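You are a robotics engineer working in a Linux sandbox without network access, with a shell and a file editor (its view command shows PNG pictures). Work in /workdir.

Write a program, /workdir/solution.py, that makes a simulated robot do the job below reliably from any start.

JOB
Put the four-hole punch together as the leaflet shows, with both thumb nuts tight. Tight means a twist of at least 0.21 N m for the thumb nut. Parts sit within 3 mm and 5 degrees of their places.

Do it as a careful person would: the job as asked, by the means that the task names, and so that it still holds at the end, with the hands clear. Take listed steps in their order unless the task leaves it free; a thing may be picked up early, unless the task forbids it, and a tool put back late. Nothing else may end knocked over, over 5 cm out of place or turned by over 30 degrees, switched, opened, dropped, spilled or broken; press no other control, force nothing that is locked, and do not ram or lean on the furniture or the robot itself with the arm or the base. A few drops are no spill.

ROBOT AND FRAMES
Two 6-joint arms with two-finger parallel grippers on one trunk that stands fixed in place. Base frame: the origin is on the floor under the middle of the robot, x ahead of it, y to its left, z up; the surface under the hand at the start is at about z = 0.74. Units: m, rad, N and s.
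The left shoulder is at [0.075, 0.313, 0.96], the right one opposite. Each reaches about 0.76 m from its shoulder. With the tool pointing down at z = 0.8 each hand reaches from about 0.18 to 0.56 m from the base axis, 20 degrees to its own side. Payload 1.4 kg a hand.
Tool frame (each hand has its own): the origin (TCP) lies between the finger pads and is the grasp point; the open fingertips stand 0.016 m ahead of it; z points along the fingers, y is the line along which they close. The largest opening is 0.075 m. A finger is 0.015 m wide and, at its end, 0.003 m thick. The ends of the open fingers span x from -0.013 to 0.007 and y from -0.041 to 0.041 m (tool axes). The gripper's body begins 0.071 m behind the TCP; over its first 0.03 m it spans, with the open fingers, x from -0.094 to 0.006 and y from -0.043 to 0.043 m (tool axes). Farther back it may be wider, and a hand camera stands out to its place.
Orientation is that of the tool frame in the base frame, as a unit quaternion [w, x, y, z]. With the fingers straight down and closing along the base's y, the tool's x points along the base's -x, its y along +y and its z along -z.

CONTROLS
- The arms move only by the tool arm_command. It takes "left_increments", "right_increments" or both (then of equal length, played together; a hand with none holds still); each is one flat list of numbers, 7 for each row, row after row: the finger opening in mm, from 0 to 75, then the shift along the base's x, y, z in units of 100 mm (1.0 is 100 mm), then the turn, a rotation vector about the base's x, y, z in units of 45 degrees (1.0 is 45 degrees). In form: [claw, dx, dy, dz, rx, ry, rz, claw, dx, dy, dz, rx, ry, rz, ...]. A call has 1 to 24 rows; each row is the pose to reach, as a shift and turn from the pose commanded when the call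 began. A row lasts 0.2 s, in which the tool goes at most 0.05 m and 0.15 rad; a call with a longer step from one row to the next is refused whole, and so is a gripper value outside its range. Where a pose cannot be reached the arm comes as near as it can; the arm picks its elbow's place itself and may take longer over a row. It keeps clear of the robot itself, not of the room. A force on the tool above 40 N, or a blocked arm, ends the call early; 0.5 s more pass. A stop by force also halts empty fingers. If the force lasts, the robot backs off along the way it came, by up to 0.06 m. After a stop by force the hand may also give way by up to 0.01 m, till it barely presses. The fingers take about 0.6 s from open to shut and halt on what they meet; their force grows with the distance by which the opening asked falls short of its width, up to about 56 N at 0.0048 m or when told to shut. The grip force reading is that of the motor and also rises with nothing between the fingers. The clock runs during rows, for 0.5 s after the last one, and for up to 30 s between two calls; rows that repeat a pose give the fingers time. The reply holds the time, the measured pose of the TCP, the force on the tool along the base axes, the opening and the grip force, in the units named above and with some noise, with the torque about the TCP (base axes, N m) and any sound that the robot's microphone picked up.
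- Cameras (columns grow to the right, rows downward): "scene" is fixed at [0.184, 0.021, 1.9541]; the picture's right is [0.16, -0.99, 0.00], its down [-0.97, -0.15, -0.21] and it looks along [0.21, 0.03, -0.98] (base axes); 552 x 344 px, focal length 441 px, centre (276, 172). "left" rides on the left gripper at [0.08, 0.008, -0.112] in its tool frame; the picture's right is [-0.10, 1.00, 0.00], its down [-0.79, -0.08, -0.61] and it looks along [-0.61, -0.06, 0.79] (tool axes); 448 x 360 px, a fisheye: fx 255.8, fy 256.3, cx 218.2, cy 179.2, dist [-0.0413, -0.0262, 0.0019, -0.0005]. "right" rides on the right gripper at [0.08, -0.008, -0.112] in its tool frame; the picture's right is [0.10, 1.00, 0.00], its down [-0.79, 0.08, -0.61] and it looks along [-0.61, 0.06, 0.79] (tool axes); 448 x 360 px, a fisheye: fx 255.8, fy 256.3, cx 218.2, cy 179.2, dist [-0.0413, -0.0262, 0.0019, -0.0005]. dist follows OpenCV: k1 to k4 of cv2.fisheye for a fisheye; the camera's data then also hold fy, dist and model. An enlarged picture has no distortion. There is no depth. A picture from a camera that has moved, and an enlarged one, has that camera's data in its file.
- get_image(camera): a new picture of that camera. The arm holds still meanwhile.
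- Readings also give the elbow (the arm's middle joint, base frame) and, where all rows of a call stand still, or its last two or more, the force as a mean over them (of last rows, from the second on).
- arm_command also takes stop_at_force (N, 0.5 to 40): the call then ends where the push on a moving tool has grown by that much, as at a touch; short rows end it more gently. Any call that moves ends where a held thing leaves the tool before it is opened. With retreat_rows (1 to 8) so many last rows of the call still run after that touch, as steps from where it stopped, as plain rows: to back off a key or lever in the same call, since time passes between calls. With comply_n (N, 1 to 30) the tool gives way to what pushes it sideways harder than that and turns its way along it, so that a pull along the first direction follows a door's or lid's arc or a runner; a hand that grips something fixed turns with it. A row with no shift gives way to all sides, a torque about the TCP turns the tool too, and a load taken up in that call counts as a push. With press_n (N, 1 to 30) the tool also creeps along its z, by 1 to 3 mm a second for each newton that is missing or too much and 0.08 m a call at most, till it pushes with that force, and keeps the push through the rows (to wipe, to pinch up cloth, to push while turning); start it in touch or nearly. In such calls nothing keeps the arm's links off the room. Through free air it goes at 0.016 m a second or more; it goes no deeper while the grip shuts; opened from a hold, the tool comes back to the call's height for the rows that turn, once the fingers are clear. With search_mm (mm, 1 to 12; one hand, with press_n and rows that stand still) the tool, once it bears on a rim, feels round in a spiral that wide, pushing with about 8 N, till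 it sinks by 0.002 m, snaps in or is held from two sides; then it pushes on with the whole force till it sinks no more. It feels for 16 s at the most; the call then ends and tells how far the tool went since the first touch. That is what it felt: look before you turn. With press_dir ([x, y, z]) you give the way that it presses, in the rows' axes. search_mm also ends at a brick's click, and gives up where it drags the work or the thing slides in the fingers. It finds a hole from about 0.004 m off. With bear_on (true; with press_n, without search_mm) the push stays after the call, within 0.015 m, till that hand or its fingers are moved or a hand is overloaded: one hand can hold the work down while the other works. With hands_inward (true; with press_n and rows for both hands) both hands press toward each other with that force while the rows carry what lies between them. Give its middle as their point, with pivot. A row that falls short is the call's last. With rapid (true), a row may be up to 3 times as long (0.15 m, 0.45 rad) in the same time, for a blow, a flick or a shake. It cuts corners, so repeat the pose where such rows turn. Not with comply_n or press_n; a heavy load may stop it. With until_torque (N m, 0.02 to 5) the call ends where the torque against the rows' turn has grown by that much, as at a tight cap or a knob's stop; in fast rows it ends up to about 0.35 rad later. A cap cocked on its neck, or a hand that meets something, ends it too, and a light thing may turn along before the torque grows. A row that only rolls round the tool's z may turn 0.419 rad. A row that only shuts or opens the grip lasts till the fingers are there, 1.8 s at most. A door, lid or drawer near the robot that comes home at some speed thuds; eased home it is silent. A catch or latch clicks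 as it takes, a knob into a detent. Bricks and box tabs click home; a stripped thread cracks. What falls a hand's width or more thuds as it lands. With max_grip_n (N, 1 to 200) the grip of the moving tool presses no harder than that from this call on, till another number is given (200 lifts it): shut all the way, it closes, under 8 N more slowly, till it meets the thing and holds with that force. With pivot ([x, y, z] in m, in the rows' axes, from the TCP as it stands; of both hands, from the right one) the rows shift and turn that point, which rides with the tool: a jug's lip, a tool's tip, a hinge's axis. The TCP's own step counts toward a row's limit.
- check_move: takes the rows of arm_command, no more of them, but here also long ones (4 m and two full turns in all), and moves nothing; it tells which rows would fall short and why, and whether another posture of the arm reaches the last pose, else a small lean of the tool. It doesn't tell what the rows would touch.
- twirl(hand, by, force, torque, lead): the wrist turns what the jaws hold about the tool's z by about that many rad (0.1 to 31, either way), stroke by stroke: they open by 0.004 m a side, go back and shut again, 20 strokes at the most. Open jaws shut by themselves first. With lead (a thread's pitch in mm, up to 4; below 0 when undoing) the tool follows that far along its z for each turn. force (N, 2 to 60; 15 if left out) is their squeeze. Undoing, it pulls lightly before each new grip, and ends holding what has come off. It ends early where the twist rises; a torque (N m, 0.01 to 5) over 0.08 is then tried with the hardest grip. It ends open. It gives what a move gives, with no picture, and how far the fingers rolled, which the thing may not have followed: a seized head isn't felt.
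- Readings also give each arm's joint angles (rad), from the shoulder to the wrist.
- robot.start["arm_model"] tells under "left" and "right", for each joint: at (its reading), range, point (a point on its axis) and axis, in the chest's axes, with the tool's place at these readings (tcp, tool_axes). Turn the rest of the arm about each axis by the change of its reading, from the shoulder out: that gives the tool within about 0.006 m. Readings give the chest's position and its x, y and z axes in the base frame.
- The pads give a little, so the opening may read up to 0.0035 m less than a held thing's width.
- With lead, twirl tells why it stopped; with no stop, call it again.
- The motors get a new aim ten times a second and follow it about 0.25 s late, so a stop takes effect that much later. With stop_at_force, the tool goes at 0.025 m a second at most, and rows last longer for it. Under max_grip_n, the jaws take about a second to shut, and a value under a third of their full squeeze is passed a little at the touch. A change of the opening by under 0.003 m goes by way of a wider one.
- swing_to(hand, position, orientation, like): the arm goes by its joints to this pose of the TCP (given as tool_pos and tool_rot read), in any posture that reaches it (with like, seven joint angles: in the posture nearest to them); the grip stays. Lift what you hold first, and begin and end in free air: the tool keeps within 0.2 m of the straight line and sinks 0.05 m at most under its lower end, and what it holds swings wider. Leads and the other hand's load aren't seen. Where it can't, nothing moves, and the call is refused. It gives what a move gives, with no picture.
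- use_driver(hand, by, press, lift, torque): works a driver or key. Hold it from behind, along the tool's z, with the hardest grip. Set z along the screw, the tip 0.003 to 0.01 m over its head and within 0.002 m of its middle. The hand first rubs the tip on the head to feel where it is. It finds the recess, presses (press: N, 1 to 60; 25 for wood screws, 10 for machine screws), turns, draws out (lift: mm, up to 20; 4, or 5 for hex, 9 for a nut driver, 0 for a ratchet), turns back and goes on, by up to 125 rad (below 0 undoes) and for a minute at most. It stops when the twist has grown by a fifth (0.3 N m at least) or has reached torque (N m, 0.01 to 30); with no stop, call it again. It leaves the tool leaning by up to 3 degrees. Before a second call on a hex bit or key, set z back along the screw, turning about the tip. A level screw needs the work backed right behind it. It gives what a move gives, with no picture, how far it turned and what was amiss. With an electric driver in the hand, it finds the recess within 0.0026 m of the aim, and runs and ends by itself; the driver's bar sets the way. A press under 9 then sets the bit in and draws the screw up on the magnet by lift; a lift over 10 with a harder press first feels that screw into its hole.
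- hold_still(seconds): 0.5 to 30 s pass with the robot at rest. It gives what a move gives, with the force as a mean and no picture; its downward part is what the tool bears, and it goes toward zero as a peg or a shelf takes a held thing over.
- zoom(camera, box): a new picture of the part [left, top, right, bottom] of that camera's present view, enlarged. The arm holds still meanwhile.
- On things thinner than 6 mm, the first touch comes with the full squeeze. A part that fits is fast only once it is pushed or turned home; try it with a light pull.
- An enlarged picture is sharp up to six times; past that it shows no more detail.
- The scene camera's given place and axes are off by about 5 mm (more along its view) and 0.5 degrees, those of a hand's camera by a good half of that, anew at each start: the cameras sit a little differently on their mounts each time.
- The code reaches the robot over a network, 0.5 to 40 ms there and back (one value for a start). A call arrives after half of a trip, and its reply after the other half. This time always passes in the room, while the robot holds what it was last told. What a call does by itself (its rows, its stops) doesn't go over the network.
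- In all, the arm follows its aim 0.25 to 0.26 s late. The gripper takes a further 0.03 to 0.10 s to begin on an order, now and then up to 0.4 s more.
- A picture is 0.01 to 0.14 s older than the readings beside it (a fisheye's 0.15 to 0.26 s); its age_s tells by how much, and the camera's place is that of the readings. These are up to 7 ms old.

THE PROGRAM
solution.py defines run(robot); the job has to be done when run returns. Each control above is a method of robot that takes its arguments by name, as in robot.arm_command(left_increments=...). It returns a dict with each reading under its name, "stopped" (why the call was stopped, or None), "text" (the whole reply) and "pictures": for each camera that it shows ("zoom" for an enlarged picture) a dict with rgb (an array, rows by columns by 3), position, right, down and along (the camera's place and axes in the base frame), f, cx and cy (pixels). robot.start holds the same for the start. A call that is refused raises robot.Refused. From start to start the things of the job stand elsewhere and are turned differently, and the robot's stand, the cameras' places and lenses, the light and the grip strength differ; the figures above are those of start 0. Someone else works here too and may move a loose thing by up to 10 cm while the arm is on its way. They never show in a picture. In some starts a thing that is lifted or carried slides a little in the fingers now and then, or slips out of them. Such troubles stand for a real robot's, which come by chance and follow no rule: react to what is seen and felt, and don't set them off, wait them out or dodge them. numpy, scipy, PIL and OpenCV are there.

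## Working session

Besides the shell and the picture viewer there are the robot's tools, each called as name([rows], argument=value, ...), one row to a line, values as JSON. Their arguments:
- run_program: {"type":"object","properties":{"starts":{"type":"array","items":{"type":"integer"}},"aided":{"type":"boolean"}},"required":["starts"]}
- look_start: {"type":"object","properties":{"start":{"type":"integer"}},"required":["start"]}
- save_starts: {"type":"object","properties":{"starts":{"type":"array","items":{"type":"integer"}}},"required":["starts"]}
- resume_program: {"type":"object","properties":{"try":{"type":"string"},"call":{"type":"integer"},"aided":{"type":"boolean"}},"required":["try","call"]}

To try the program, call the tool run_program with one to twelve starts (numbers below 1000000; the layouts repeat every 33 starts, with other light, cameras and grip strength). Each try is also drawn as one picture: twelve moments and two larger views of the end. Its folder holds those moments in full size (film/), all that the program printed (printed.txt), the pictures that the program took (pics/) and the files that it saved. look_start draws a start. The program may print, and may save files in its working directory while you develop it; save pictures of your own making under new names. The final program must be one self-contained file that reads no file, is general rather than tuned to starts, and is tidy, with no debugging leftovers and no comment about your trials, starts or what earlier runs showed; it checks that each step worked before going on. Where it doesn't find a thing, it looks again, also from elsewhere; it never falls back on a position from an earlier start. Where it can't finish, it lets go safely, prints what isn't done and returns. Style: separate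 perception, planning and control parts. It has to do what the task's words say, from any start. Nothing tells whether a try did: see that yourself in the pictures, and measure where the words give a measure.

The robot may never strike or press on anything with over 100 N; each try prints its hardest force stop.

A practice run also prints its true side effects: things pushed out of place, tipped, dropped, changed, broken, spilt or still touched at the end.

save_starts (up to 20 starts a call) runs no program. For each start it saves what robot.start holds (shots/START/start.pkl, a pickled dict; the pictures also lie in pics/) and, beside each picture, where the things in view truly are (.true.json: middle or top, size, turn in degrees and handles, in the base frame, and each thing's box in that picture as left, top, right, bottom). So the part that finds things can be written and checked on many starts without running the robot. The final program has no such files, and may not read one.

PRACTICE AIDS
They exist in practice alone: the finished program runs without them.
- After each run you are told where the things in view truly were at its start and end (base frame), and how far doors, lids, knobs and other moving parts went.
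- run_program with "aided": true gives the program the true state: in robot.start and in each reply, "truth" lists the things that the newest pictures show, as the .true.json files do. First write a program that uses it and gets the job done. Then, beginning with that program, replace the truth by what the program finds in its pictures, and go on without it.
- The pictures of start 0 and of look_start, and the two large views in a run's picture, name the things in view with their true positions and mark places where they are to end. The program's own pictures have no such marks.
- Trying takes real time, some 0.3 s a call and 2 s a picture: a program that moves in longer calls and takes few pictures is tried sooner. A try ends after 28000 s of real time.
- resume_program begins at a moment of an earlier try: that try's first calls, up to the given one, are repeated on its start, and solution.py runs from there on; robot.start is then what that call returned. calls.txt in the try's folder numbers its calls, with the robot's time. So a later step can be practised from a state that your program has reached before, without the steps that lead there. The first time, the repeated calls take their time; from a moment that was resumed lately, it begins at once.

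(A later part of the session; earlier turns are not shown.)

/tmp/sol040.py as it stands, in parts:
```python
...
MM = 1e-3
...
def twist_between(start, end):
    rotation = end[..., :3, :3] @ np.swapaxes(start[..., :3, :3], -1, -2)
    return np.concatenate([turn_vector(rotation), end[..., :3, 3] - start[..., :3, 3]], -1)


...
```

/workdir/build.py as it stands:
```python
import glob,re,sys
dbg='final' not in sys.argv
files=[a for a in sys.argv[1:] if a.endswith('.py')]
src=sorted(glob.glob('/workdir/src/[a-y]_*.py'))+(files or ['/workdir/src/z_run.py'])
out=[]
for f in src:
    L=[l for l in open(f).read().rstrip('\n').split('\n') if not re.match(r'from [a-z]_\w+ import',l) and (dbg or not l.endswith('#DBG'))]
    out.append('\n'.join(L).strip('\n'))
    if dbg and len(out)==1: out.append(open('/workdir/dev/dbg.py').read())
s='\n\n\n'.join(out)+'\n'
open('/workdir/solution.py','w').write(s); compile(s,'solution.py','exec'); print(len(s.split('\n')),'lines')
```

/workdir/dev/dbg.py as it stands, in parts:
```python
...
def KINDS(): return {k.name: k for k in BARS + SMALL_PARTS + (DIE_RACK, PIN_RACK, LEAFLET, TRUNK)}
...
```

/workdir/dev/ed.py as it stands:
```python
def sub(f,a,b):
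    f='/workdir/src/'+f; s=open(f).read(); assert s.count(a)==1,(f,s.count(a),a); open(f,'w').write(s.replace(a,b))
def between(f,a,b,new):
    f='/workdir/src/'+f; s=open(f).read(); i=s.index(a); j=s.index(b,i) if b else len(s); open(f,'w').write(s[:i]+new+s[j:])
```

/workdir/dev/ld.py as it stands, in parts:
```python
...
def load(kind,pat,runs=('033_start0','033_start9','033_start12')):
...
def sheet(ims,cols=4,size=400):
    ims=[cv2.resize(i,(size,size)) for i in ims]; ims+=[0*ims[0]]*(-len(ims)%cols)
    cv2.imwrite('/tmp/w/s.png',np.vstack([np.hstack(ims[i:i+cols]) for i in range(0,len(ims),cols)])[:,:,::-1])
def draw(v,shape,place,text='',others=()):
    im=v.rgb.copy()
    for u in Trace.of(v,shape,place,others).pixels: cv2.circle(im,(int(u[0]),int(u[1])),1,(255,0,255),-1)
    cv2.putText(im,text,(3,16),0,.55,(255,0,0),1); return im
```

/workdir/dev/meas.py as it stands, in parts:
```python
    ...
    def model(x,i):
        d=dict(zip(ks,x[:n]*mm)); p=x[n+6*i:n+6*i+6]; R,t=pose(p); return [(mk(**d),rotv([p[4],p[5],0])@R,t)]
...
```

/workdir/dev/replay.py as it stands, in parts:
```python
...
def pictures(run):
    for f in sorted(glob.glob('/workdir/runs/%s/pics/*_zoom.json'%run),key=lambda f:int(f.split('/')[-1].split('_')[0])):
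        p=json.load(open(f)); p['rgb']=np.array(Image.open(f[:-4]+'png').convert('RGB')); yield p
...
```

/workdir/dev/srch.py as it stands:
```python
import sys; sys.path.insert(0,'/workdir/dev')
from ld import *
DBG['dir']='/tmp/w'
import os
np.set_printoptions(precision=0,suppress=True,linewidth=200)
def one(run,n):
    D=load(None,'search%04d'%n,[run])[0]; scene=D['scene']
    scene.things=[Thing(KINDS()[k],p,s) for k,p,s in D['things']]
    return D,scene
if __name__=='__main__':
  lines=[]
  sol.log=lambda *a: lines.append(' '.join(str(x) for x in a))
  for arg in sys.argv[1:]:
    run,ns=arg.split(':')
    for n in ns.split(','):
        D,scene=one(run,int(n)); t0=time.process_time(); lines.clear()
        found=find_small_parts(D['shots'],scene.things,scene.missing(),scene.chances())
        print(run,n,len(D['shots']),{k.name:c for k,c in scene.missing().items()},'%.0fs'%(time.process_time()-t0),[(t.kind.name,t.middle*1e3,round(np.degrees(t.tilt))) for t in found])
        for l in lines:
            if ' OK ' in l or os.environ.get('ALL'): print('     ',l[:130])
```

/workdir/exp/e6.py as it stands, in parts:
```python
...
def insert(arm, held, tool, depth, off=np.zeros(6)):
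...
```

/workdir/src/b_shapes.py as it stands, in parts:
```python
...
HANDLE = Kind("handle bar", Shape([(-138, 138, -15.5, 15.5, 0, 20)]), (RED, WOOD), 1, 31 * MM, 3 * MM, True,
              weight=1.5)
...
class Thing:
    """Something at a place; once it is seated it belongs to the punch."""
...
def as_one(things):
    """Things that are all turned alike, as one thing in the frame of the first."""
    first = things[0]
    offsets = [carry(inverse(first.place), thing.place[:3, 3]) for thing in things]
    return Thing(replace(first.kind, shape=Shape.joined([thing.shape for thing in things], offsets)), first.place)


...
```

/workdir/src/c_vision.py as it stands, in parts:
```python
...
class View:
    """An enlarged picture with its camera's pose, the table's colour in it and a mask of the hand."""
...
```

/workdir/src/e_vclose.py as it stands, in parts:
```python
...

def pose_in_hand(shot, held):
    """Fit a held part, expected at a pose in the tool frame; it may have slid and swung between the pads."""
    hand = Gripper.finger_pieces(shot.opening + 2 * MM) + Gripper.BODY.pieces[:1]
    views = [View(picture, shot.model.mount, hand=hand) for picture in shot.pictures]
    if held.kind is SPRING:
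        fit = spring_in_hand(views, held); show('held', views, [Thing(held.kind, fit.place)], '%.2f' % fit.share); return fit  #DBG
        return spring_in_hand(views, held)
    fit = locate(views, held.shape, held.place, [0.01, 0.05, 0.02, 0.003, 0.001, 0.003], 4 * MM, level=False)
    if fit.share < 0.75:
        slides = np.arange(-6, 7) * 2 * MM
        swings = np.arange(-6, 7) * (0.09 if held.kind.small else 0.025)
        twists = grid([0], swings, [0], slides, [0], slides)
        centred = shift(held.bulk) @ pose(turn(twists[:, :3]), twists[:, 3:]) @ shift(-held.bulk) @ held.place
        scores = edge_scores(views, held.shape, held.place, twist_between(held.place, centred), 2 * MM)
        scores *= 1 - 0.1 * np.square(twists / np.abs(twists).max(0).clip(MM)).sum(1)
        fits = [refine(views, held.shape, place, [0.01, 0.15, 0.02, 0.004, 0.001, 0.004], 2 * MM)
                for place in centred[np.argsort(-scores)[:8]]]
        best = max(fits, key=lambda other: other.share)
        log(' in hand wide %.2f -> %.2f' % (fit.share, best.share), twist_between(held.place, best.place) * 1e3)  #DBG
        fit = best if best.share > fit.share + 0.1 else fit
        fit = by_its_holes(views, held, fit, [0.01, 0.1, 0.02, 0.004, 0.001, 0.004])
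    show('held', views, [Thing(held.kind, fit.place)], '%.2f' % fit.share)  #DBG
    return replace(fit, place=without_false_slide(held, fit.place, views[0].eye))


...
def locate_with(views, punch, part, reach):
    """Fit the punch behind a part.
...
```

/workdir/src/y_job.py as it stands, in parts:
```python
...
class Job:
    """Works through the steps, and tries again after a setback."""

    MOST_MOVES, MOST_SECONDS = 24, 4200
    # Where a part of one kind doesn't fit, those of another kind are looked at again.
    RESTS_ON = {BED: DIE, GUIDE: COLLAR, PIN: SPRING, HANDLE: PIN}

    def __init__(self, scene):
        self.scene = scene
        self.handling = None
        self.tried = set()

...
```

View /tmp/w/s.png

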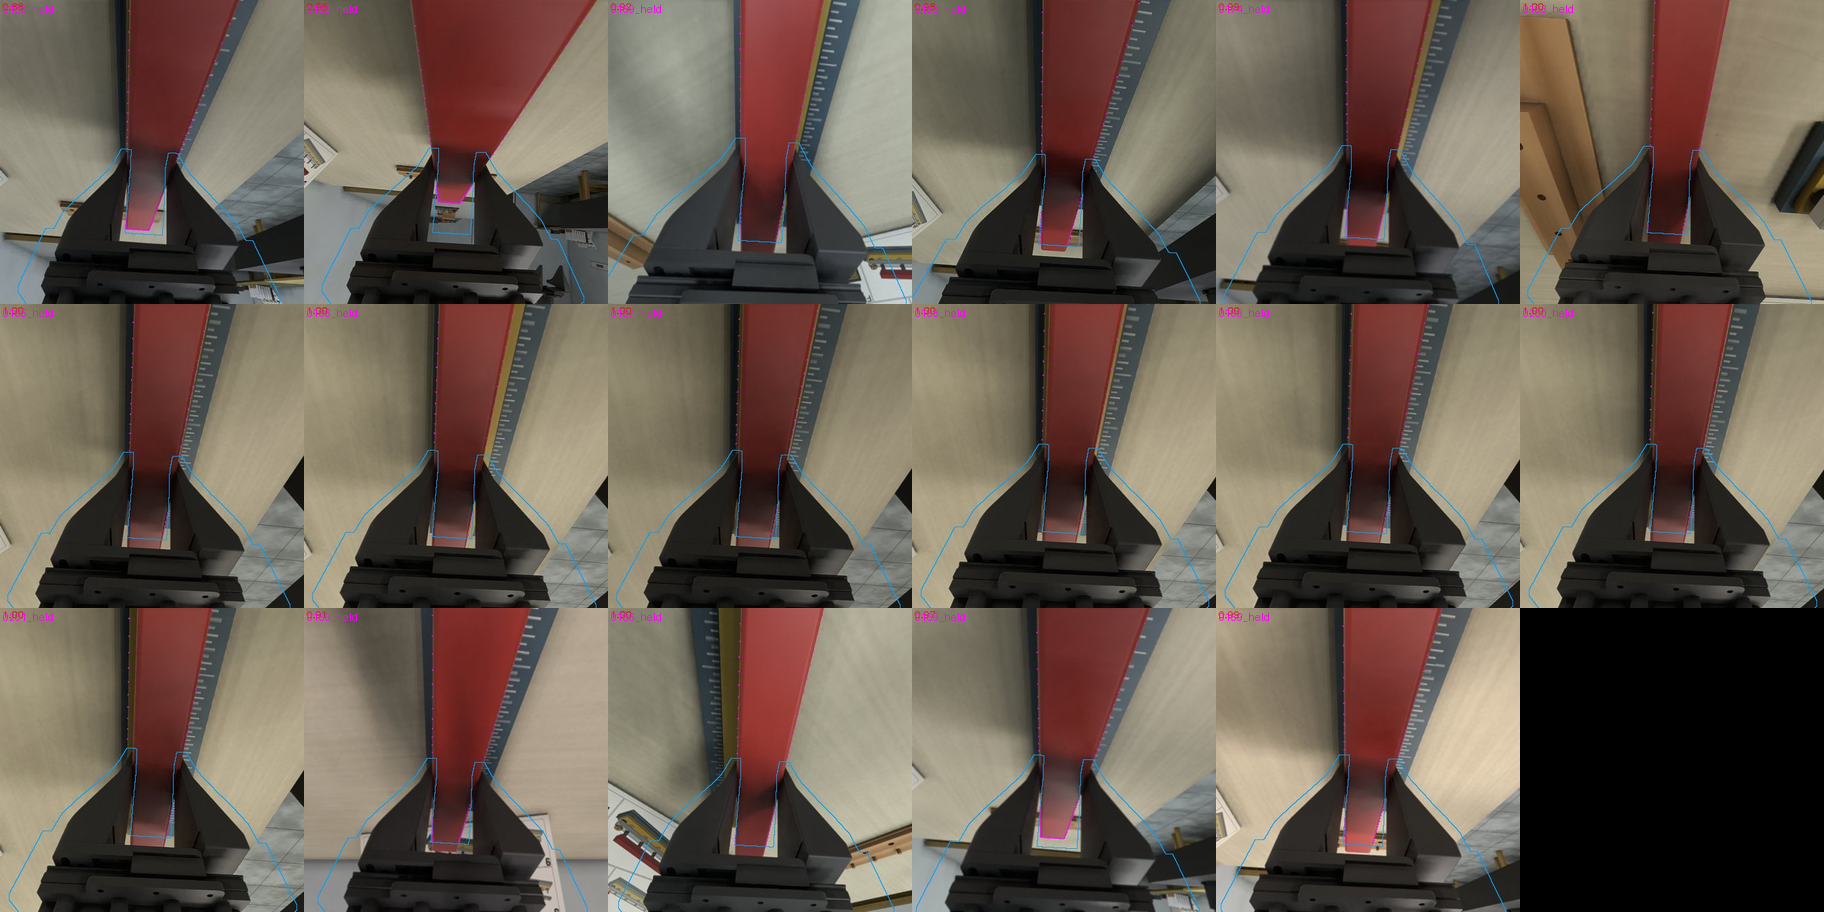

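```bash
cd /workdir && cat > /tmp/w/e.py <<'E'
import sys; sys.path.insert(0,'/workdir/dev')
from ed import *
sub('e_vclose.py','''def pose_in_hand(shot, held):''','''def reds_in(picture):
    """A picture that shows only what is red, so that no other long edge is taken for the handle bar's."""
    reds = np.uint8(60 + np.clip(np.asarray(picture["rgb"]) @ [1, -1.2, 0], 0, 195))
    return dict(picture, rgb=np.dstack([reds] * 3))


def pose_in_hand(shot, held):''')
sub('e_vclose.py','''    views = [View(picture, shot.model.mount, hand=hand) for picture in shot.pictures]
''','''    pictures = map(reds_in, shot.pictures) if held.kind is HANDLE else shot.pictures
    views = [View(picture, shot.model.mount, hand=hand) for picture in pictures]
''')
E
python3 /tmp/w/e.py && python3 build.py
cat > /tmp/w/a.py <<'E'
import sys; sys.path.insert(0,'/workdir/dev')
from srch import *
np.set_printoptions(precision=1)
L=[]
sol.log=lambda *a:L.append(' '.join(str(x) for x in a))
sol.show=lambda *a:0
K=KINDS(); ims=[]
for run in sorted(glob.glob('runs/043_start*')):
    Ds=load('handle bar','held',[run[5:]])
    print(run)
    if not Ds: continue
    place=Ds[0]['place']
    for i,D in enumerate(Ds):
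        f=pose_in_hand(D['shots'][0],Thing(HANDLE,place)); place=f.place
        if i<4 or i%5==0: print('   ',D['n'],'%.2f %.0f'%(f.share,f.length*1e3),Thing(HANDLE,f.place).middle*1e3,twist_between(Ds[0]['place'],f.place)[:3]*1e3)
    s=D['shots'][0]; ims.append(draw(View(reds_in(s.pictures[0]),s.model.mount),HANDLE.shape,f.place,D['run']+' %d %.2f'%(D['n'],f.share)))
sheet(ims,5,300)
E
OMP_NUM_THREADS=1 python3 /tmp/w/a.py | cut -c1-130
```

```text
3501 lines
runs/043_start32
    156 0.99 388 [-0.   0.1 10.1] [ 1.7 -0.3  2.1]
    158 0.99 380 [-0.   0.2 10. ] [ 2.7 -4.5  2.1]
    159 1.00 380 [-0.   0.2  9.9] [ 3.7 -5.3  1.7]
    160 1.00 378 [-0.1  0.1  9.8] [ 4.5 -5.6  1.7]
runs/043_start33
    158 0.93 375 [ 0.1  0.4 10.9] [-0.3  4.8 -4.6]
    160 0.95 388 [ 0.9  0.4 10.1] [-0.2  2.5 -4.1]
    161 0.94 377 [ 0.9  0.4 10. ] [-0.2  2.  -3.8]
    162 0.94 377 [ 0.9  0.4 10. ] [-0.2  2.4 -3.9]
    164 0.95 383 [ 0.9  0.4 10.1] [-0.2  7.  -3.4]
    169 0.95 410 [ 0.9  0.4 10. ] [-0.2  7.4 -2.4]
runs/043_start34
    165 1.00 231 [-0.4  0.2  8.6] [ 0.3  6.9 -0.6]
    167 1.00 250 [-0.6  0.2  9.1] [ 0.3 18.6 -0.6]
    168 1.00 232 [1.7 0.2 8.7] [ 0.4 37.3  2.2]
    169 1.00 241 [1.7 0.2 8.8] [ 0.4 38.5  2.1]
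runs/043_start41
runs/043_start43
    149 1.00 327 [-0.3  0.2 13.3] [-0.7  0.9  6.1]
    151 1.00 323 [-0.3  0.3 13.1] [-0.5 -3.8  5.1]
    152 1.00 331 [ 0.5  0.3 12.5] [-0.5 -4.3  5.2]
    153 1.00 331 [ 0.6  0.3 12.7] [-0.5 -4.3  5.1]
runs/043_start44
    170 1.00 263 [0.2 0.1 9.5] [-0.   8.6 -3.7]
    172 0.99 267 [0.2 0.2 9.4] [ 0.2  4.4 -4.6]
    173 1.00 265 [0.2 0.2 9.4] [ 0.3  5.5 -5. ]
    174 1.00 271 [0.2 0.2 9.4] [ 0.2  6.5 -5.2]
runs/043_start46
    193 1.00 206 [-0.7 -0.   8.1] [ -0.1 -10.3   0.5]
    195 1.00 219 [-0.7  0.1  8.6] [ 0.2 -6.7 -0.6]
    196 1.00 209 [0.1 0.1 8.1] [  0.2 -10.2  -0.8]
    197 1.00 212 [0.2 0.  8. ] [ -0.  -13.4   0.8]
    199 1.00 200 [ 0.1 -0.   8.2] [ -0.1 -11.    0.3]
    204 1.00 183 [0.1 0.1 8.1] [  0.1 -11.3  -0.9]
    210 1.00 171 [0.9 0.  8.4] [-0.1 -8.8  0.1]
    215 1.00 168 [ 2.8 -0.   8.7] [  -0.5 -103.     1.2]
    221 1.00 151 [ 5.8 -0.3 10.5] [  -1.3 -251.3    3.5]
    226 1.00 169 [ 5.9 -0.3 10.5] [  -1.3 -260.5    3.4]
runs/043_start49
    165 1.00 278 [-0.5  0.1  9. ] [ 0.   7.6 -2.3]
    167 1.00 282 [0.3 0.1 9.1] [ 0.   6.3 -1.3]
    168 1.00 306 [0.1 0.1 9. ] [ 0.1 22.5 -1.5]
    169 1.00 304 [0.1 0.1 9.1] [ 0.1 24.6 -1.6]
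runs/043_start52
runs/043_start55
    162 1.00 261 [-0.4  0.  11.7] [ 0.1 -0.6 -0.8]
    164 1.00 268 [-0.4  0.2 12. ] [ 0.3  2.5 -1.3]
    165 1.00 265 [-0.4  0.2 12. ] [ 0.3  2.7 -1.5]
    166 1.00 265 [-0.4  0.2 12. ] [ 0.3  2.7 -1.5]
runs/043_start57
    164 0.98 397 [-0.3  0.1 10.7] [ 1.8 -5.6  3.7]
    166 0.99 386 [-0.4  0.3 10.5] [ 2.9 -9.9  1.7]
    167 0.98 385 [-0.4  0.2 10.5] [ 3.8 -9.5  1.5]
    168 0.99 386 [-0.4  0.2 10.5] [ 4.7 -9.8  1.4]
runs/043_start61
    155 1.00 302 [-1.2  0.   9.5] [0.3 8.7 1.9]
    157 1.00 287 [-0.5  0.2  9. ] [0.4 1.5 1.1]
    158 1.00 279 [-0.5  0.2  8.7] [0.4 0.6 1. ]
    159 1.00 290 [0.2 0.2 8.7] [0.4 2.3 1.1]
```

View /tmp/w/s.png

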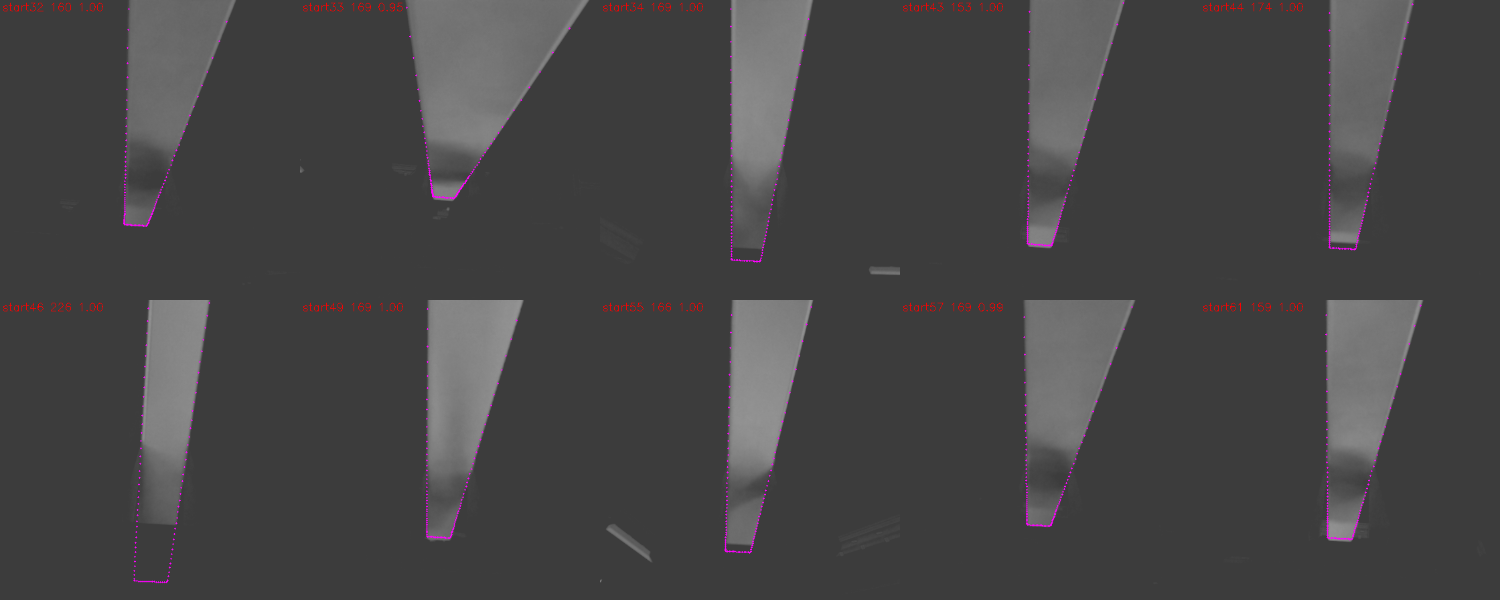

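```bash
cd /workdir && sed -i 's/MOST_MOVES, MOST_SECONDS = 24, 4200/MOST_MOVES, MOST_SECONDS = 30, 4200/' src/y_job.py && python3 build.py && OMP_NUM_THREADS=1 python3 dev/fake.py 030_start0 | tail -3; grep -c SEATED /tmp/w/log.txt; cat > /tmp/w/a.py <<'E'
import sys; sys.path.insert(0,'/workdir/dev')
from srch import *
np.set_printoptions(precision=1)
sol.log=lambda *a:None
K=KINDS()
for run in ['runs/043_start57','runs/043_start41']:
  for kind in ('paper bed','guide bar','handle bar','die'):
    for D in load(kind,'ref',[run[5:]])[-2:]:
        if not D['hiding']: continue
        part=Thing(K[kind],D['hiding'][0][1],True)
        punch=as_one([Thing(K[k],p) for k,p in D['punch']]); punch.place=D['place']
        f=locate_with(D['shots'][0].views(),punch,part,7*MM)
        print(run[-2:],kind[:5],D['n'],'%.2f'%f.share,(f.place-punch.place)[:3,3]*1e3)
E
OMP_NUM_THREADS=1 python3 /tmp/w/a.py; tar czf dev/backup/src_044.tgz src exp dev/*.py; rm -rf runs/043_*/pics; find runs/043_* -name '*.pkl' ! -name 'ck_survey.pkl' ! -name 'search*' -delete; du -sh runs
```

```text
3501 lines
At 1130 s: a pin is seen on its seat.
At 1169 s: a handle bar is seen on its seat.
1173.699999999999 768 29.257684092
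19
57 paper 50 0.77 [2.  2.4 1.2]
57 paper 51 0.85 [ 0.8 -2.8 -0.3]
57 guide 81 0.91 [-1.1  0.9  0.2]
57 guide 82 0.87 [ 1.9 -2.  -1.4]
57 handl 170 0.91 [ 1.  -1.   1.1]
57 handl 171 0.81 [ 2.1 -1.5 -1.9]
41 paper 46 1.00 [ 0.6 -0.9  0.6]
41 paper 47 0.82 [ 1.  -0.2 -2.3]
41 guide 76 0.98 [-0.9 -1.   1.1]
41 guide 77 0.74 [ 1.2 -3.  -2.3]
1.9G	runs
```

run_program(starts=[35,36,37,38,39,40,42,45,47,48,149,51])

```text
start 35: the program ran to its end; ended at 1739 s after 981 calls; force stops 0; side effects: none; picture: runs/044_start35/film.png
truly, at the start (base frame, m): punch base middle [0.448, -0.031, 0.773], turned -89.0 degrees; punch die middle [0.297, 0.164, 0.748], turned 160.0 degrees; return spring middle [0.4, 0.413, 0.753], turned -120.0 degrees; punch pin middle [0.676, -0.468, 0.764], turned 160.0 degrees; punch die middle [0.327, 0.107, 0.748], turned 92.0 degrees; return spring middle [0.368, 0.299, 0.759], turned -149.0 degrees; punch pin middle [0.238, -0.393, 0.764], turned -7.0 degrees; punch die middle [0.251, -0.031, 0.748], turned -80.0 degrees; return spring middle [0.691, 0.322, 0.753], turned 2.0 degrees; punch pin middle [0.538, -0.197, 0.764], turned -102.0 degrees; punch die middle [0.401, 0.342, 0.749], turned -178.0 degrees; return spring middle [0.306, 0.058, 0.753], turned -130.0 degrees; punch pin middle [0.646, -0.368, 0.764], turned -82.0 degrees; spacer collar middle [0.356, 0.421, 0.746], turned -91.0 degrees; spacer collar middle [0.59, 0.238, 0.746], turned 69.0 degrees; paper bed middle [0.575, 0.009, 0.749], turned -84.0 degrees
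truly, at the end (base frame, m): punch base middle [0.448, -0.031, 0.773], turned -89.0 degrees; punch die middle [0.46, 0.09, 0.759], turned 83.0 degrees; return spring middle [0.46, 0.009, 0.806], turned 177.0 degrees; punch pin middle [0.461, 0.089, 0.806], turned -146.0 degrees; punch die middle [0.461, 0.01, 0.759], turned -9.0 degrees; return spring middle [0.459, 0.088, 0.806], turned 98.0 degrees; punch pin middle [0.463, -0.151, 0.806], turned 0.0 degrees; punch die middle [0.463, -0.151, 0.759], turned -53.0 degrees; return spring middle [0.463, -0.07, 0.806], turned -43.0 degrees; punch pin middle [0.462, -0.071, 0.806], turned -83.0 degrees; punch die middle [0.462, -0.07, 0.759], turned 91.0 degrees; return spring middle [0.462, -0.151, 0.806], turned 21.0 degrees; punch pin middle [0.461, 0.009, 0.806], turned -27.0 degrees; spacer collar middle [0.46, 0.128, 0.774], turned 168.0 degrees; spacer collar middle [0.463, -0.189, 0.774], turned 52.0 degrees; paper bed middle [0.454, -0.03, 0.767], turned -89.0 degrees
At 136 s: a die is seen on its seat.
At 192 s: a die is seen on its seat.
At 243 s: a die is seen on its seat.
At 320 s: a die is seen on its seat.
At 444 s: a paper bed is seen on its seat.
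At 502 s: a collar is seen on its seat.
At 552 s: a collar is seen on its seat.
At 606 s: a guide bar is seen on its seat.
The twist on a thumb nut has risen to 0.43 N m after 5.3 turns.
At 793 s: a thumb nut is seen on its seat.
The twist on a thumb nut has risen to 0.63 N m after 5.2 turns.
At 1084 s: a thumb nut is seen on its seat.
At 1137 s: a spring is seen on its seat.
At 1193 s: a spring is seen on its seat.
At 1246 s: a spring is seen on its seat.
At 1300 s: a spring is seen on its seat.
At 1413 s: the pin doesn't go into its seat.
At 1463 s: a spring is seen on its seat.
At 1468 s: a spring is seen on its seat.
At 1472 s: a spring is seen on its seat.
At 1477 s: a spring is seen on its seat.
At 1531 s: a pin is seen on its seat.
At 1599 s: a pin is seen on its seat.
At 1646 s: a pin is seen on its seat.
At 1691 s: a pin is seen on its seat.
At 1734 s: a handle bar is seen on its seat.
The punch is put together, and both thumb nuts are tight.

start 36: the program ran to its end; ended at 1391 s after 855 calls; force stops 0; side effects: none; picture: runs/044_start36/film.png
truly, at the start (base frame, m): punch base middle [0.418, 0.022, 0.773], turned -91.0 degrees; punch die middle [0.268, 0.283, 0.748], turned -147.0 degrees; return spring middle [0.269, 0.465, 0.753], turned -128.0 degrees; punch pin middle [0.502, -0.118, 0.764], turned -119.0 degrees; punch die middle [0.317, 0.083, 0.748], turned 50.0 degrees; return spring middle [0.274, 0.039, 0.753], turned 124.0 degrees; punch pin middle [0.427, -0.451, 0.764], turned -55.0 degrees; punch die middle [0.665, 0.244, 0.748], turned -163.0 degrees; return spring middle [0.348, 0.342, 0.759], turned 177.0 degrees; punch pin middle [0.363, -0.408, 0.77], turned 139.0 degrees; punch die middle [0.488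, 0.29, 0.748], turned -36.0 degrees; return spring middle [0.611, 0.238, 0.753], turned -164.0 degrees; punch pin middle [0.53, -0.081, 0.764], turned -113.0 degrees; spacer collar middle [0.522, 0.126, 0.746], turned -121.0 degrees; spacer collar middle [0.346, 0.253, 0.746], turned 35.0 degrees; paper bed middle [0.553, 0.508, 0.749], turned -170.0 degrees
truly, at the end (base frame, m): punch base middle [0.418, 0.022, 0.773], turned -91.0 degrees; punch die middle [0.433, 0.142, 0.759], turned 108.0 degrees; return spring middle [0.433, 0.142, 0.806], turned -83.0 degrees; punch pin middle [0.433, 0.063, 0.806], turned -89.0 degrees; punch die middle [0.432, 0.061, 0.759], turned 127.0 degrees; return spring middle [0.431, -0.098, 0.806], turned 129.0 degrees; punch pin middle [0.431, -0.018, 0.806], turned 34.0 degrees; punch die middle [0.429, -0.099, 0.759], turned 155.0 degrees; return spring middle [0.432, 0.061, 0.806], turned -147.0 degrees; punch pin middle [0.429, -0.098, 0.806], turned 109.0 degrees; punch die middle [0.431, -0.019, 0.759], turned -55.0 degrees; return spring middle [0.431, -0.019, 0.806], turned 153.0 degrees; punch pin middle [0.434, 0.143, 0.806], turned -83.0 degrees; spacer collar middle [0.429, -0.136, 0.774], turned -140.0 degrees; spacer collar middle [0.434, 0.18, 0.774], turned 89.0 degrees; paper bed middle [0.425, 0.022, 0.767], turned -91.0 degrees
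At 89 s: the die lies differently.
At 143 s: a die is seen on its seat.
At 177 s: a die is seen on its seat.
At 212 s: a die is seen on its seat.
At 248 s: a die is seen on its seat.
At 267 s: the left arm was stopped: stopped in row 10 (left hand): the held thing left the tool; the commanded pose is now the measured one.
At 276 s: the paper bed has gone from its place.
At 398 s: a paper bed is seen on its seat.
At 435 s: a collar is seen on its seat.
At 472 s: a collar is seen on its seat.
At 525 s: a guide bar is seen on its seat.
The twist on a thumb nut has risen to 0.49 N m after 5.2 turns.
At 709 s: a thumb nut is seen on its seat.
The twist on a thumb nut has risen to 0.45 N m after 5.3 turns.
At 980 s: a thumb nut is seen on its seat.
At 1028 s: a spring is seen on its seat.
At 1082 s: a spring is seen on its seat.
At 1136 s: a spring is seen on its seat.
At 1172 s: a spring is seen on its seat.
At 1220 s: a pin is seen on its seat.
At 1263 s: a pin is seen on its seat.
At 1301 s: a pin is seen on its seat.
At 1343 s: a pin is seen on its seat.
At 1386 s: a handle bar is seen on its seat.
The punch is put together, and both thumb nuts are tight.

start 37: the program ran to its end; ended at 1697 s after 1043 calls; force stops 0; side effects: none; picture: runs/044_start37/film.png
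truly, at the start (base frame, m): punch base middle [0.463, -0.067, 0.773], turned -90.0 degrees; punch die middle [0.704, 0.31, 0.748], turned 124.0 degrees; return spring middle [0.577, 0.149, 0.753], turned 118.0 degrees; punch pin middle [0.384, -0.18, 0.764], turned -54.0 degrees; punch die middle [0.611, 0.395, 0.748], turned -170.0 degrees; return spring middle [0.444, 0.195, 0.753], turned -154.0 degrees; punch pin middle [0.337, -0.174, 0.764], turned 119.0 degrees; punch die middle [0.486, 0.239, 0.748], turned 167.0 degrees; return spring middle [0.547, 0.212, 0.753], turned 157.0 degrees; punch pin middle [0.309, -0.491, 0.764], turned -56.0 degrees; punch die middle [0.494, 0.441, 0.748], turned -76.0 degrees; return spring middle [0.443, 0.159, 0.753], turned -78.0 degrees; punch pin middle [0.302, -0.212, 0.764], turned 169.0 degrees; spacer collar middle [0.422, 0.347, 0.752], turned 84.0 degrees; spacer collar middle [0.591, 0.042, 0.746], turned -47.0 degrees; paper bed middle [0.36, 0.033, 0.749], turned -91.0 degrees
truly, at the end (base frame, m): punch base middle [0.463, -0.067, 0.773], turned -90.0 degrees; punch die middle [0.476, -0.187, 0.759], turned 57.0 degrees; return spring middle [0.477, -0.187, 0.806], turned 87.0 degrees; punch pin middle [0.476, -0.027, 0.806], turned -61.0 degrees; punch die middle [0.476, -0.107, 0.759], turned 135.0 degrees; return spring middle [0.477, 0.054, 0.806], turned -140.0 degrees; punch pin middle [0.476, 0.053, 0.806], turned -56.0 degrees; punch die middle [0.476, 0.054, 0.759], turned -31.0 degrees; return spring middle [0.478, -0.107, 0.806], turned 125.0 degrees; punch pin middle [0.476, -0.107, 0.806], turned 82.0 degrees; punch die middle [0.476, -0.027, 0.759], turned -142.0 degrees; return spring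 middle [0.477, -0.025, 0.806], turned -94.0 degrees; punch pin middle [0.476, -0.186, 0.806], turned 88.0 degrees; spacer collar middle [0.477, 0.092, 0.774], turned 173.0 degrees; spacer collar middle [0.476, -0.225, 0.774], turned -66.0 degrees; paper bed middle [0.469, -0.066, 0.767], turned -90.0 degrees
At 130 s: a die is seen on its seat.
At 166 s: a die is seen on its seat.
At 215 s: a die is seen on its seat.
At 266 s: a die is seen on its seat.
At 400 s: a paper bed is seen on its seat.
At 446 s: a collar is seen on its seat.
At 498 s: a collar is seen on its seat.
At 575 s: a guide bar is seen on its seat.
The twist on a thumb nut has risen to 0.50 N m after 5.2 turns.
At 755 s: a thumb nut is seen on its seat.
The twist on a thumb nut has risen to 0.46 N m after 6.1 turns.
At 1086 s: a thumb nut is seen on its seat.
At 1134 s: a spring is seen on its seat.
At 1180 s: a spring is seen on its seat.
At 1215 s: a spring is seen on its seat.
At 1251 s: a spring is seen on its seat.
At 1312 s: a pin is seen on its seat.
At 1405 s: the pin doesn't go into its seat.
At 1455 s: a spring is seen on its seat.
At 1460 s: a spring is seen on its seat.
At 1465 s: a spring is seen on its seat.
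At 1510 s: a pin is seen on its seat.
At 1526 s: the pin lies differently.
At 1590 s: a pin is seen on its seat.
At 1638 s: a pin is seen on its seat.
At 1692 s: a handle bar is seen on its seat.
The punch is put together, and both thumb nuts are tight.

start 38: the program ran to its end; ended at 1758 s after 1600 calls; force stops 0; side effects: hp die2 on the floor; picture: runs/044_start38/film.png
truly, at the start (base frame, m): punch base middle [0.443, 0.049, 0.773], turned -95.0 degrees; punch die middle [0.689, 0.256, 0.748], turned 99.0 degrees; return spring middle [0.524, 0.423, 0.759], turned 30.0 degrees; punch pin middle [0.338, -0.37, 0.764], turned 120.0 degrees; punch die middle [0.278, 0.406, 0.748], turned -179.0 degrees; return spring middle [0.458, 0.342, 0.753], turned 37.0 degrees; punch pin middle [0.629, -0.084, 0.764], turned 145.0 degrees; punch die middle [0.669, 0.086, 0.748], turned 55.0 degrees; return spring middle [0.641, 0.431, 0.753], turned 88.0 degrees; punch pin middle [0.422, -0.487, 0.764], turned -66.0 degrees; punch die middle [0.487, 0.575, 0.748], turned 166.0 degrees; return spring middle [0.325, 0.364, 0.753], turned 171.0 degrees; punch pin middle [0.656, -0.339, 0.764], turned -30.0 degrees; spacer collar middle [0.639, 0.367, 0.746], turned -82.0 degrees; spacer collar middle [0.365, 0.541, 0.746], turned -152.0 degrees; paper bed middle [0.48, 0.288, 0.749], turned 0.0 degrees
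truly, at the end (base frame, m): punch base middle [0.443, 0.049, 0.773], turned -95.0 degrees; punch die middle [0.46, 0.087, 0.759], turned 65.0 degrees; return spring middle [0.524, 0.423, 0.759], turned 30.0 degrees; punch pin middle [0.338, -0.37, 0.764], turned 120.0 degrees; punch die middle [0.466, 0.167, 0.759], turned 39.0 degrees; return spring middle [0.458, 0.342, 0.753], turned 37.0 degrees; punch pin middle [0.629, -0.084, 0.764], turned 145.0 degrees; punch die middle [-0.064, 0.36, 0.008], turned -84.0 degrees; return spring middle [0.641, 0.431, 0.753], turned 88.0 degrees; punch pin middle [0.422, -0.487, 0.764], turned -66.0 degrees; punch die middle [0.445, -0.072, 0.759], turned 25.0 degrees; return spring middle [0.325, 0.364, 0.753], turned 171.0 degrees; punch pin middle [0.656, -0.339, 0.764], turned -30.0 degrees; spacer collar middle [0.639, 0.367, 0.746], turned -82.0 degrees; spacer collar middle [0.365, 0.541, 0.746], turned -152.0 degrees; paper bed middle [0.48, 0.288, 0.749], turned 0.0 degrees
At 140 s: a die is seen on its seat.
At 285 s: the die doesn't go into its seat.
At 386 s: a die is seen on its seat.
At 434 s: a die is seen on its seat.
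At 446 s: the die has gone from its place.
At 578 s: the die lies differently.
At 674 s: the right arm was stopped: stopped in row 19 (right hand): the held thing left the tool; the commanded pose is now the measured one.
At 696 s: the die lies differently.
At 711 s: the die lies differently.
At 730 s: the fingers missed the die.
At 770 s: the die lies differently.
At 795 s: the fingers missed the die.
At 881 s: no die is within reach.
At 1003 s: the die has gone from its place.
At 1066 s: the die has gone from its place.
At 1150 s: no die is within reach.
At 1197 s: no die is within reach.
At 1264 s: the fingers missed the die.
At 1330 s: the die has gone from its place.
At 1386 s: the die lies differently.
At 1405 s: the die has gone from its place.
At 1487 s: no die is within reach.
At 1598 s: the die has gone from its place.
At 1632 s: no die is within reach.
At 1676 s: no die is within reach.
Not finished: call cap. Still to be fitted: die, paper bed, collar, guide bar, thumb nut, spring, pin, handle bar.

start 39: the program ran to its end; ended at 1575 s after 1003 calls; force stops 0; side effects: none; picture: runs/044_start39/film.png
truly, at the start (base frame, m): punch base middle [0.454, 0.027, 0.773], turned 81.0 degrees; punch die middle [0.394, 0.427, 0.748], turned -32.0 degrees; return spring middle [0.564, 0.274, 0.753], turned 70.0 degrees; punch pin middle [0.437, -0.548, 0.764], turned -51.0 degrees; punch die middle [0.496, 0.429, 0.748], turned -78.0 degrees; return spring middle [0.23, 0.466, 0.753], turned -111.0 degrees; punch pin middle [0.616, -0.298, 0.764], turned -112.0 degrees; punch die middle [0.616, 0.22, 0.748], turned -99.0 degrees; return spring middle [0.554, 0.11, 0.753], turned -176.0 degrees; punch pin middle [0.383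, -0.489, 0.77], turned -119.0 degrees; punch die middle [0.418, 0.468, 0.748], turned -84.0 degrees; return spring middle [0.206, 0.299, 0.753], turned -108.0 degrees; punch pin middle [0.667, -0.305, 0.764], turned 12.0 degrees; spacer collar middle [0.395, 0.379, 0.746], turned -50.0 degrees; spacer collar middle [0.338, 0.424, 0.746], turned 29.0 degrees; paper bed middle [0.221, 0.003, 0.749], turned -96.0 degrees
truly, at the end (base frame, m): punch base middle [0.454, 0.027, 0.773], turned 81.0 degrees; punch die middle [0.46, 0.148, 0.759], turned -106.0 degrees; return spring middle [0.449, 0.07, 0.806], turned 38.0 degrees; punch pin middle [0.436, -0.01, 0.806], turned 19.0 degrees; punch die middle [0.435, -0.01, 0.759], turned -129.0 degrees; return spring middle [0.462, 0.149, 0.806], turned -95.0 degrees; punch pin middle [0.448, 0.07, 0.806], turned -66.0 degrees; punch die middle [0.423, -0.089, 0.759], turned -89.0 degrees; return spring middle [0.437, -0.01, 0.806], turned 174.0 degrees; punch pin middle [0.424, -0.089, 0.806], turned -38.0 degrees; punch die middle [0.447, 0.069, 0.759], turned 21.0 degrees; return spring middle [0.423, -0.09, 0.806], turned -44.0 degrees; punch pin middle [0.46, 0.149, 0.806], turned 58.0 degrees; spacer collar middle [0.417, -0.126, 0.774], turned -123.0 degrees; spacer collar middle [0.465, 0.186, 0.774], turned -85.0 degrees; paper bed middle [0.447, 0.028, 0.767], turned 81.0 degrees
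At 114 s: a die is seen on its seat.
At 163 s: a die is seen on its seat.
At 199 s: a die is seen on its seat.
At 238 s: a die is seen on its seat.
At 283 s: the paper bed has gone from its place.
At 392 s: a paper bed is seen on its seat.
At 432 s: a collar is seen on its seat.
At 446 s: the fingers missed the collar.
At 520 s: a collar is seen on its seat.
At 573 s: a guide bar is seen on its seat.
The twist on a thumb nut has risen to 0.45 N m after 6.0 turns.
At 874 s: a thumb nut is seen on its seat.
The twist on a thumb nut has risen to 0.43 N m after 5.2 turns.
At 1161 s: a thumb nut is seen on its seat.
At 1210 s: a spring is seen on its seat.
At 1258 s: a spring is seen on its seat.
At 1291 s: a spring is seen on its seat.
At 1346 s: a spring is seen on its seat.
At 1396 s: a pin is seen on its seat.
At 1438 s: a pin is seen on its seat.
At 1479 s: a pin is seen on its seat.
At 1526 s: a pin is seen on its seat.
At 1570 s: a handle bar is seen on its seat.
The punch is put together, and both thumb nuts are tight.

start 40: the program ran to its end; ended at 1518 s after 819 calls; force stops 0; side effects: none; picture: runs/044_start40/film.png
truly, at the start (base frame, m): punch base middle [0.486, 0.045, 0.773], turned -83.0 degrees; punch die middle [0.595, 0.223, 0.748], turned -70.0 degrees; return spring middle [0.511, 0.542, 0.753], turned 135.0 degrees; punch pin middle [0.762, -0.244, 0.764], turned 107.0 degrees; punch die middle [0.616, 0.051, 0.748], turned -55.0 degrees; return spring middle [0.369, 0.151, 0.753], turned 57.0 degrees; punch pin middle [0.717, -0.323, 0.764], turned -98.0 degrees; punch die middle [0.651, 0.466, 0.748], turned 56.0 degrees; return spring middle [0.388, 0.381, 0.759], turned -149.0 degrees; punch pin middle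 [0.66, -0.336, 0.764], turned -76.0 degrees; punch die middle [0.401, 0.552, 0.748], turned 179.0 degrees; return spring middle [0.503, 0.347, 0.753], turned -125.0 degrees; punch pin middle [0.399, -0.399, 0.77], turned 74.0 degrees; spacer collar middle [0.306, 0.378, 0.746], turned 159.0 degrees; spacer collar middle [0.305, 0.115, 0.746], turned -9.0 degrees; paper bed middle [0.485, 0.287, 0.749], turned 1.0 degrees
truly, at the end (base frame, m): punch base middle [0.486, 0.045, 0.773], turned -83.0 degrees; punch die middle [0.494, 0.087, 0.759], turned -107.0 degrees; return spring middle [0.515, -0.072, 0.806], turned 72.0 degrees; punch pin middle [0.486, 0.166, 0.806], turned 146.0 degrees; punch die middle [0.505, 0.007, 0.759], turned -68.0 degrees; return spring middle [0.496, 0.088, 0.806], turned 157.0 degrees; punch pin middle [0.495, 0.087, 0.806], turned -59.0 degrees; punch die middle [0.514, -0.072, 0.759], turned -4.0 degrees; return spring middle [0.485, 0.167, 0.806], turned -169.0 degrees; punch pin middle [0.505, 0.008, 0.806], turned -40.0 degrees; punch die middle [0.484, 0.166, 0.759], turned -22.0 degrees; return spring middle [0.506, 0.007, 0.806], turned -173.0 degrees; punch pin middle [0.515, -0.072, 0.806], turned 111.0 degrees; spacer collar middle [0.48, 0.204, 0.774], turned -163.0 degrees; spacer collar middle [0.519, -0.11, 0.774], turned -44.0 degrees; paper bed middle [0.492, 0.046, 0.767], turned -83.0 degrees
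At 138 s: a die is seen on its seat.
At 178 s: a die is seen on its seat.
At 224 s: a die is seen on its seat.
At 262 s: a die is seen on its seat.
At 314 s: a paper bed is seen on its seat.
At 352 s: a collar is seen on its seat.
At 399 s: a collar is seen on its seat.
At 459 s: a guide bar is seen on its seat.
The twist on a thumb nut has risen to 0.44 N m after 4.9 turns.
At 644 s: a thumb nut is seen on its seat.
At 684 s: the thumb nut lies differently.
The twist on a thumb nut has risen to 0.48 N m after 5.2 turns.
At 1052 s: a thumb nut is seen on its seat.
At 1114 s: a spring is seen on its seat.
At 1163 s: a spring is seen on its seat.
At 1211 s: a spring is seen on its seat.
At 1251 s: a spring is seen on its seat.
At 1313 s: a pin is seen on its seat.
At 1371 s: a pin is seen on its seat.
At 1414 s: a pin is seen on its seat.
At 1464 s: a pin is seen on its seat.
At 1512 s: a handle bar is seen on its seat.
The punch is put together, and both thumb nuts are tight.

start 42: the program ran to its end; ended at 1702 s after 1020 calls; force stops 0; side effects: none; picture: runs/044_start42/film.png
truly, at the start (base frame, m): punch base middle [0.465, -0.05, 0.773], turned -90.0 degrees; punch die middle [0.574, -0.068, 0.748], turned -13.0 degrees; return spring middle [0.546, -0.003, 0.753], turned -138.0 degrees; punch pin middle [0.683, -0.395, 0.764], turned -168.0 degrees; punch die middle [0.42, 0.416, 0.748], turned -51.0 degrees; return spring middle [0.553, 0.045, 0.753], turned -133.0 degrees; punch pin middle [0.392, -0.153, 0.764], turned 79.0 degrees; punch die middle [0.613, 0.122, 0.748], turned 113.0 degrees; return spring middle [0.523, 0.386, 0.753], turned 119.0 degrees; punch pin middle [0.412, -0.565, 0.764], turned -118.0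 degrees; punch die middle [0.69, 0.221, 0.748], turned -143.0 degrees; return spring middle [0.339, 0.332, 0.753], turned 173.0 degrees; punch pin middle [0.446, -0.386, 0.77], turned 173.0 degrees; spacer collar middle [0.466, 0.429, 0.746], turned 75.0 degrees; spacer collar middle [0.293, 0.328, 0.746], turned -51.0 degrees; paper bed middle [0.457, 0.213, 0.749], turned -3.0 degrees
truly, at the end (base frame, m): punch base middle [0.465, -0.05, 0.773], turned -90.0 degrees; punch die middle [0.478, -0.09, 0.759], turned -7.0 degrees; return spring middle [0.479, -0.171, 0.806], turned -132.0 degrees; punch pin middle [0.479, 0.07, 0.806], turned -114.0 degrees; punch die middle [0.478, 0.07, 0.759], turned -128.0 degrees; return spring middle [0.478, -0.091, 0.806], turned -148.0 degrees; punch pin middle [0.479, -0.17, 0.806], turned 109.0 degrees; punch die middle [0.478, -0.01, 0.759], turned 97.0 degrees; return spring middle [0.48, -0.01, 0.806], turned 72.0 degrees; punch pin middle [0.479, -0.01, 0.806], turned -52.0 degrees; punch die middle [0.478, -0.17, 0.759], turned -173.0 degrees; return spring middle [0.478, 0.069, 0.806], turned 38.0 degrees; punch pin middle [0.478, -0.091, 0.806], turned -146.0 degrees; spacer collar middle [0.478, -0.208, 0.774], turned -4.0 degrees; spacer collar middle [0.479, 0.108, 0.774], turned -32.0 degrees; paper bed middle [0.471, -0.051, 0.767], turned -90.0 degrees
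At 118 s: a die is seen on its seat.
At 166 s: a die is seen on its seat.
At 208 s: a die is seen on its seat.
At 254 s: a die is seen on its seat.
At 328 s: a paper bed is seen on its seat.
At 366 s: a collar is seen on its seat.
At 424 s: a collar is seen on its seat.
At 482 s: a guide bar is seen on its seat.
At 488 s: the thumb nut lies differently.
The twist on a thumb nut has risen to 0.45 N m after 5.1 turns.
At 680 s: a thumb nut is seen on its seat.
The twist on a thumb nut has risen to 0.43 N m after 6.0 turns.
At 1041 s: a thumb nut is seen on its seat.
At 1094 s: a spring is seen on its seat.
At 1129 s: a spring is seen on its seat.
At 1180 s: a spring is seen on its seat.
At 1233 s: a spring is seen on its seat.
At 1294 s: a pin is seen on its seat.
At 1430 s: the pin doesn't go into its seat.
At 1480 s: a spring is seen on its seat.
At 1485 s: a spring is seen on its seat.
At 1490 s: a spring is seen on its seat.
At 1543 s: a pin is seen on its seat.
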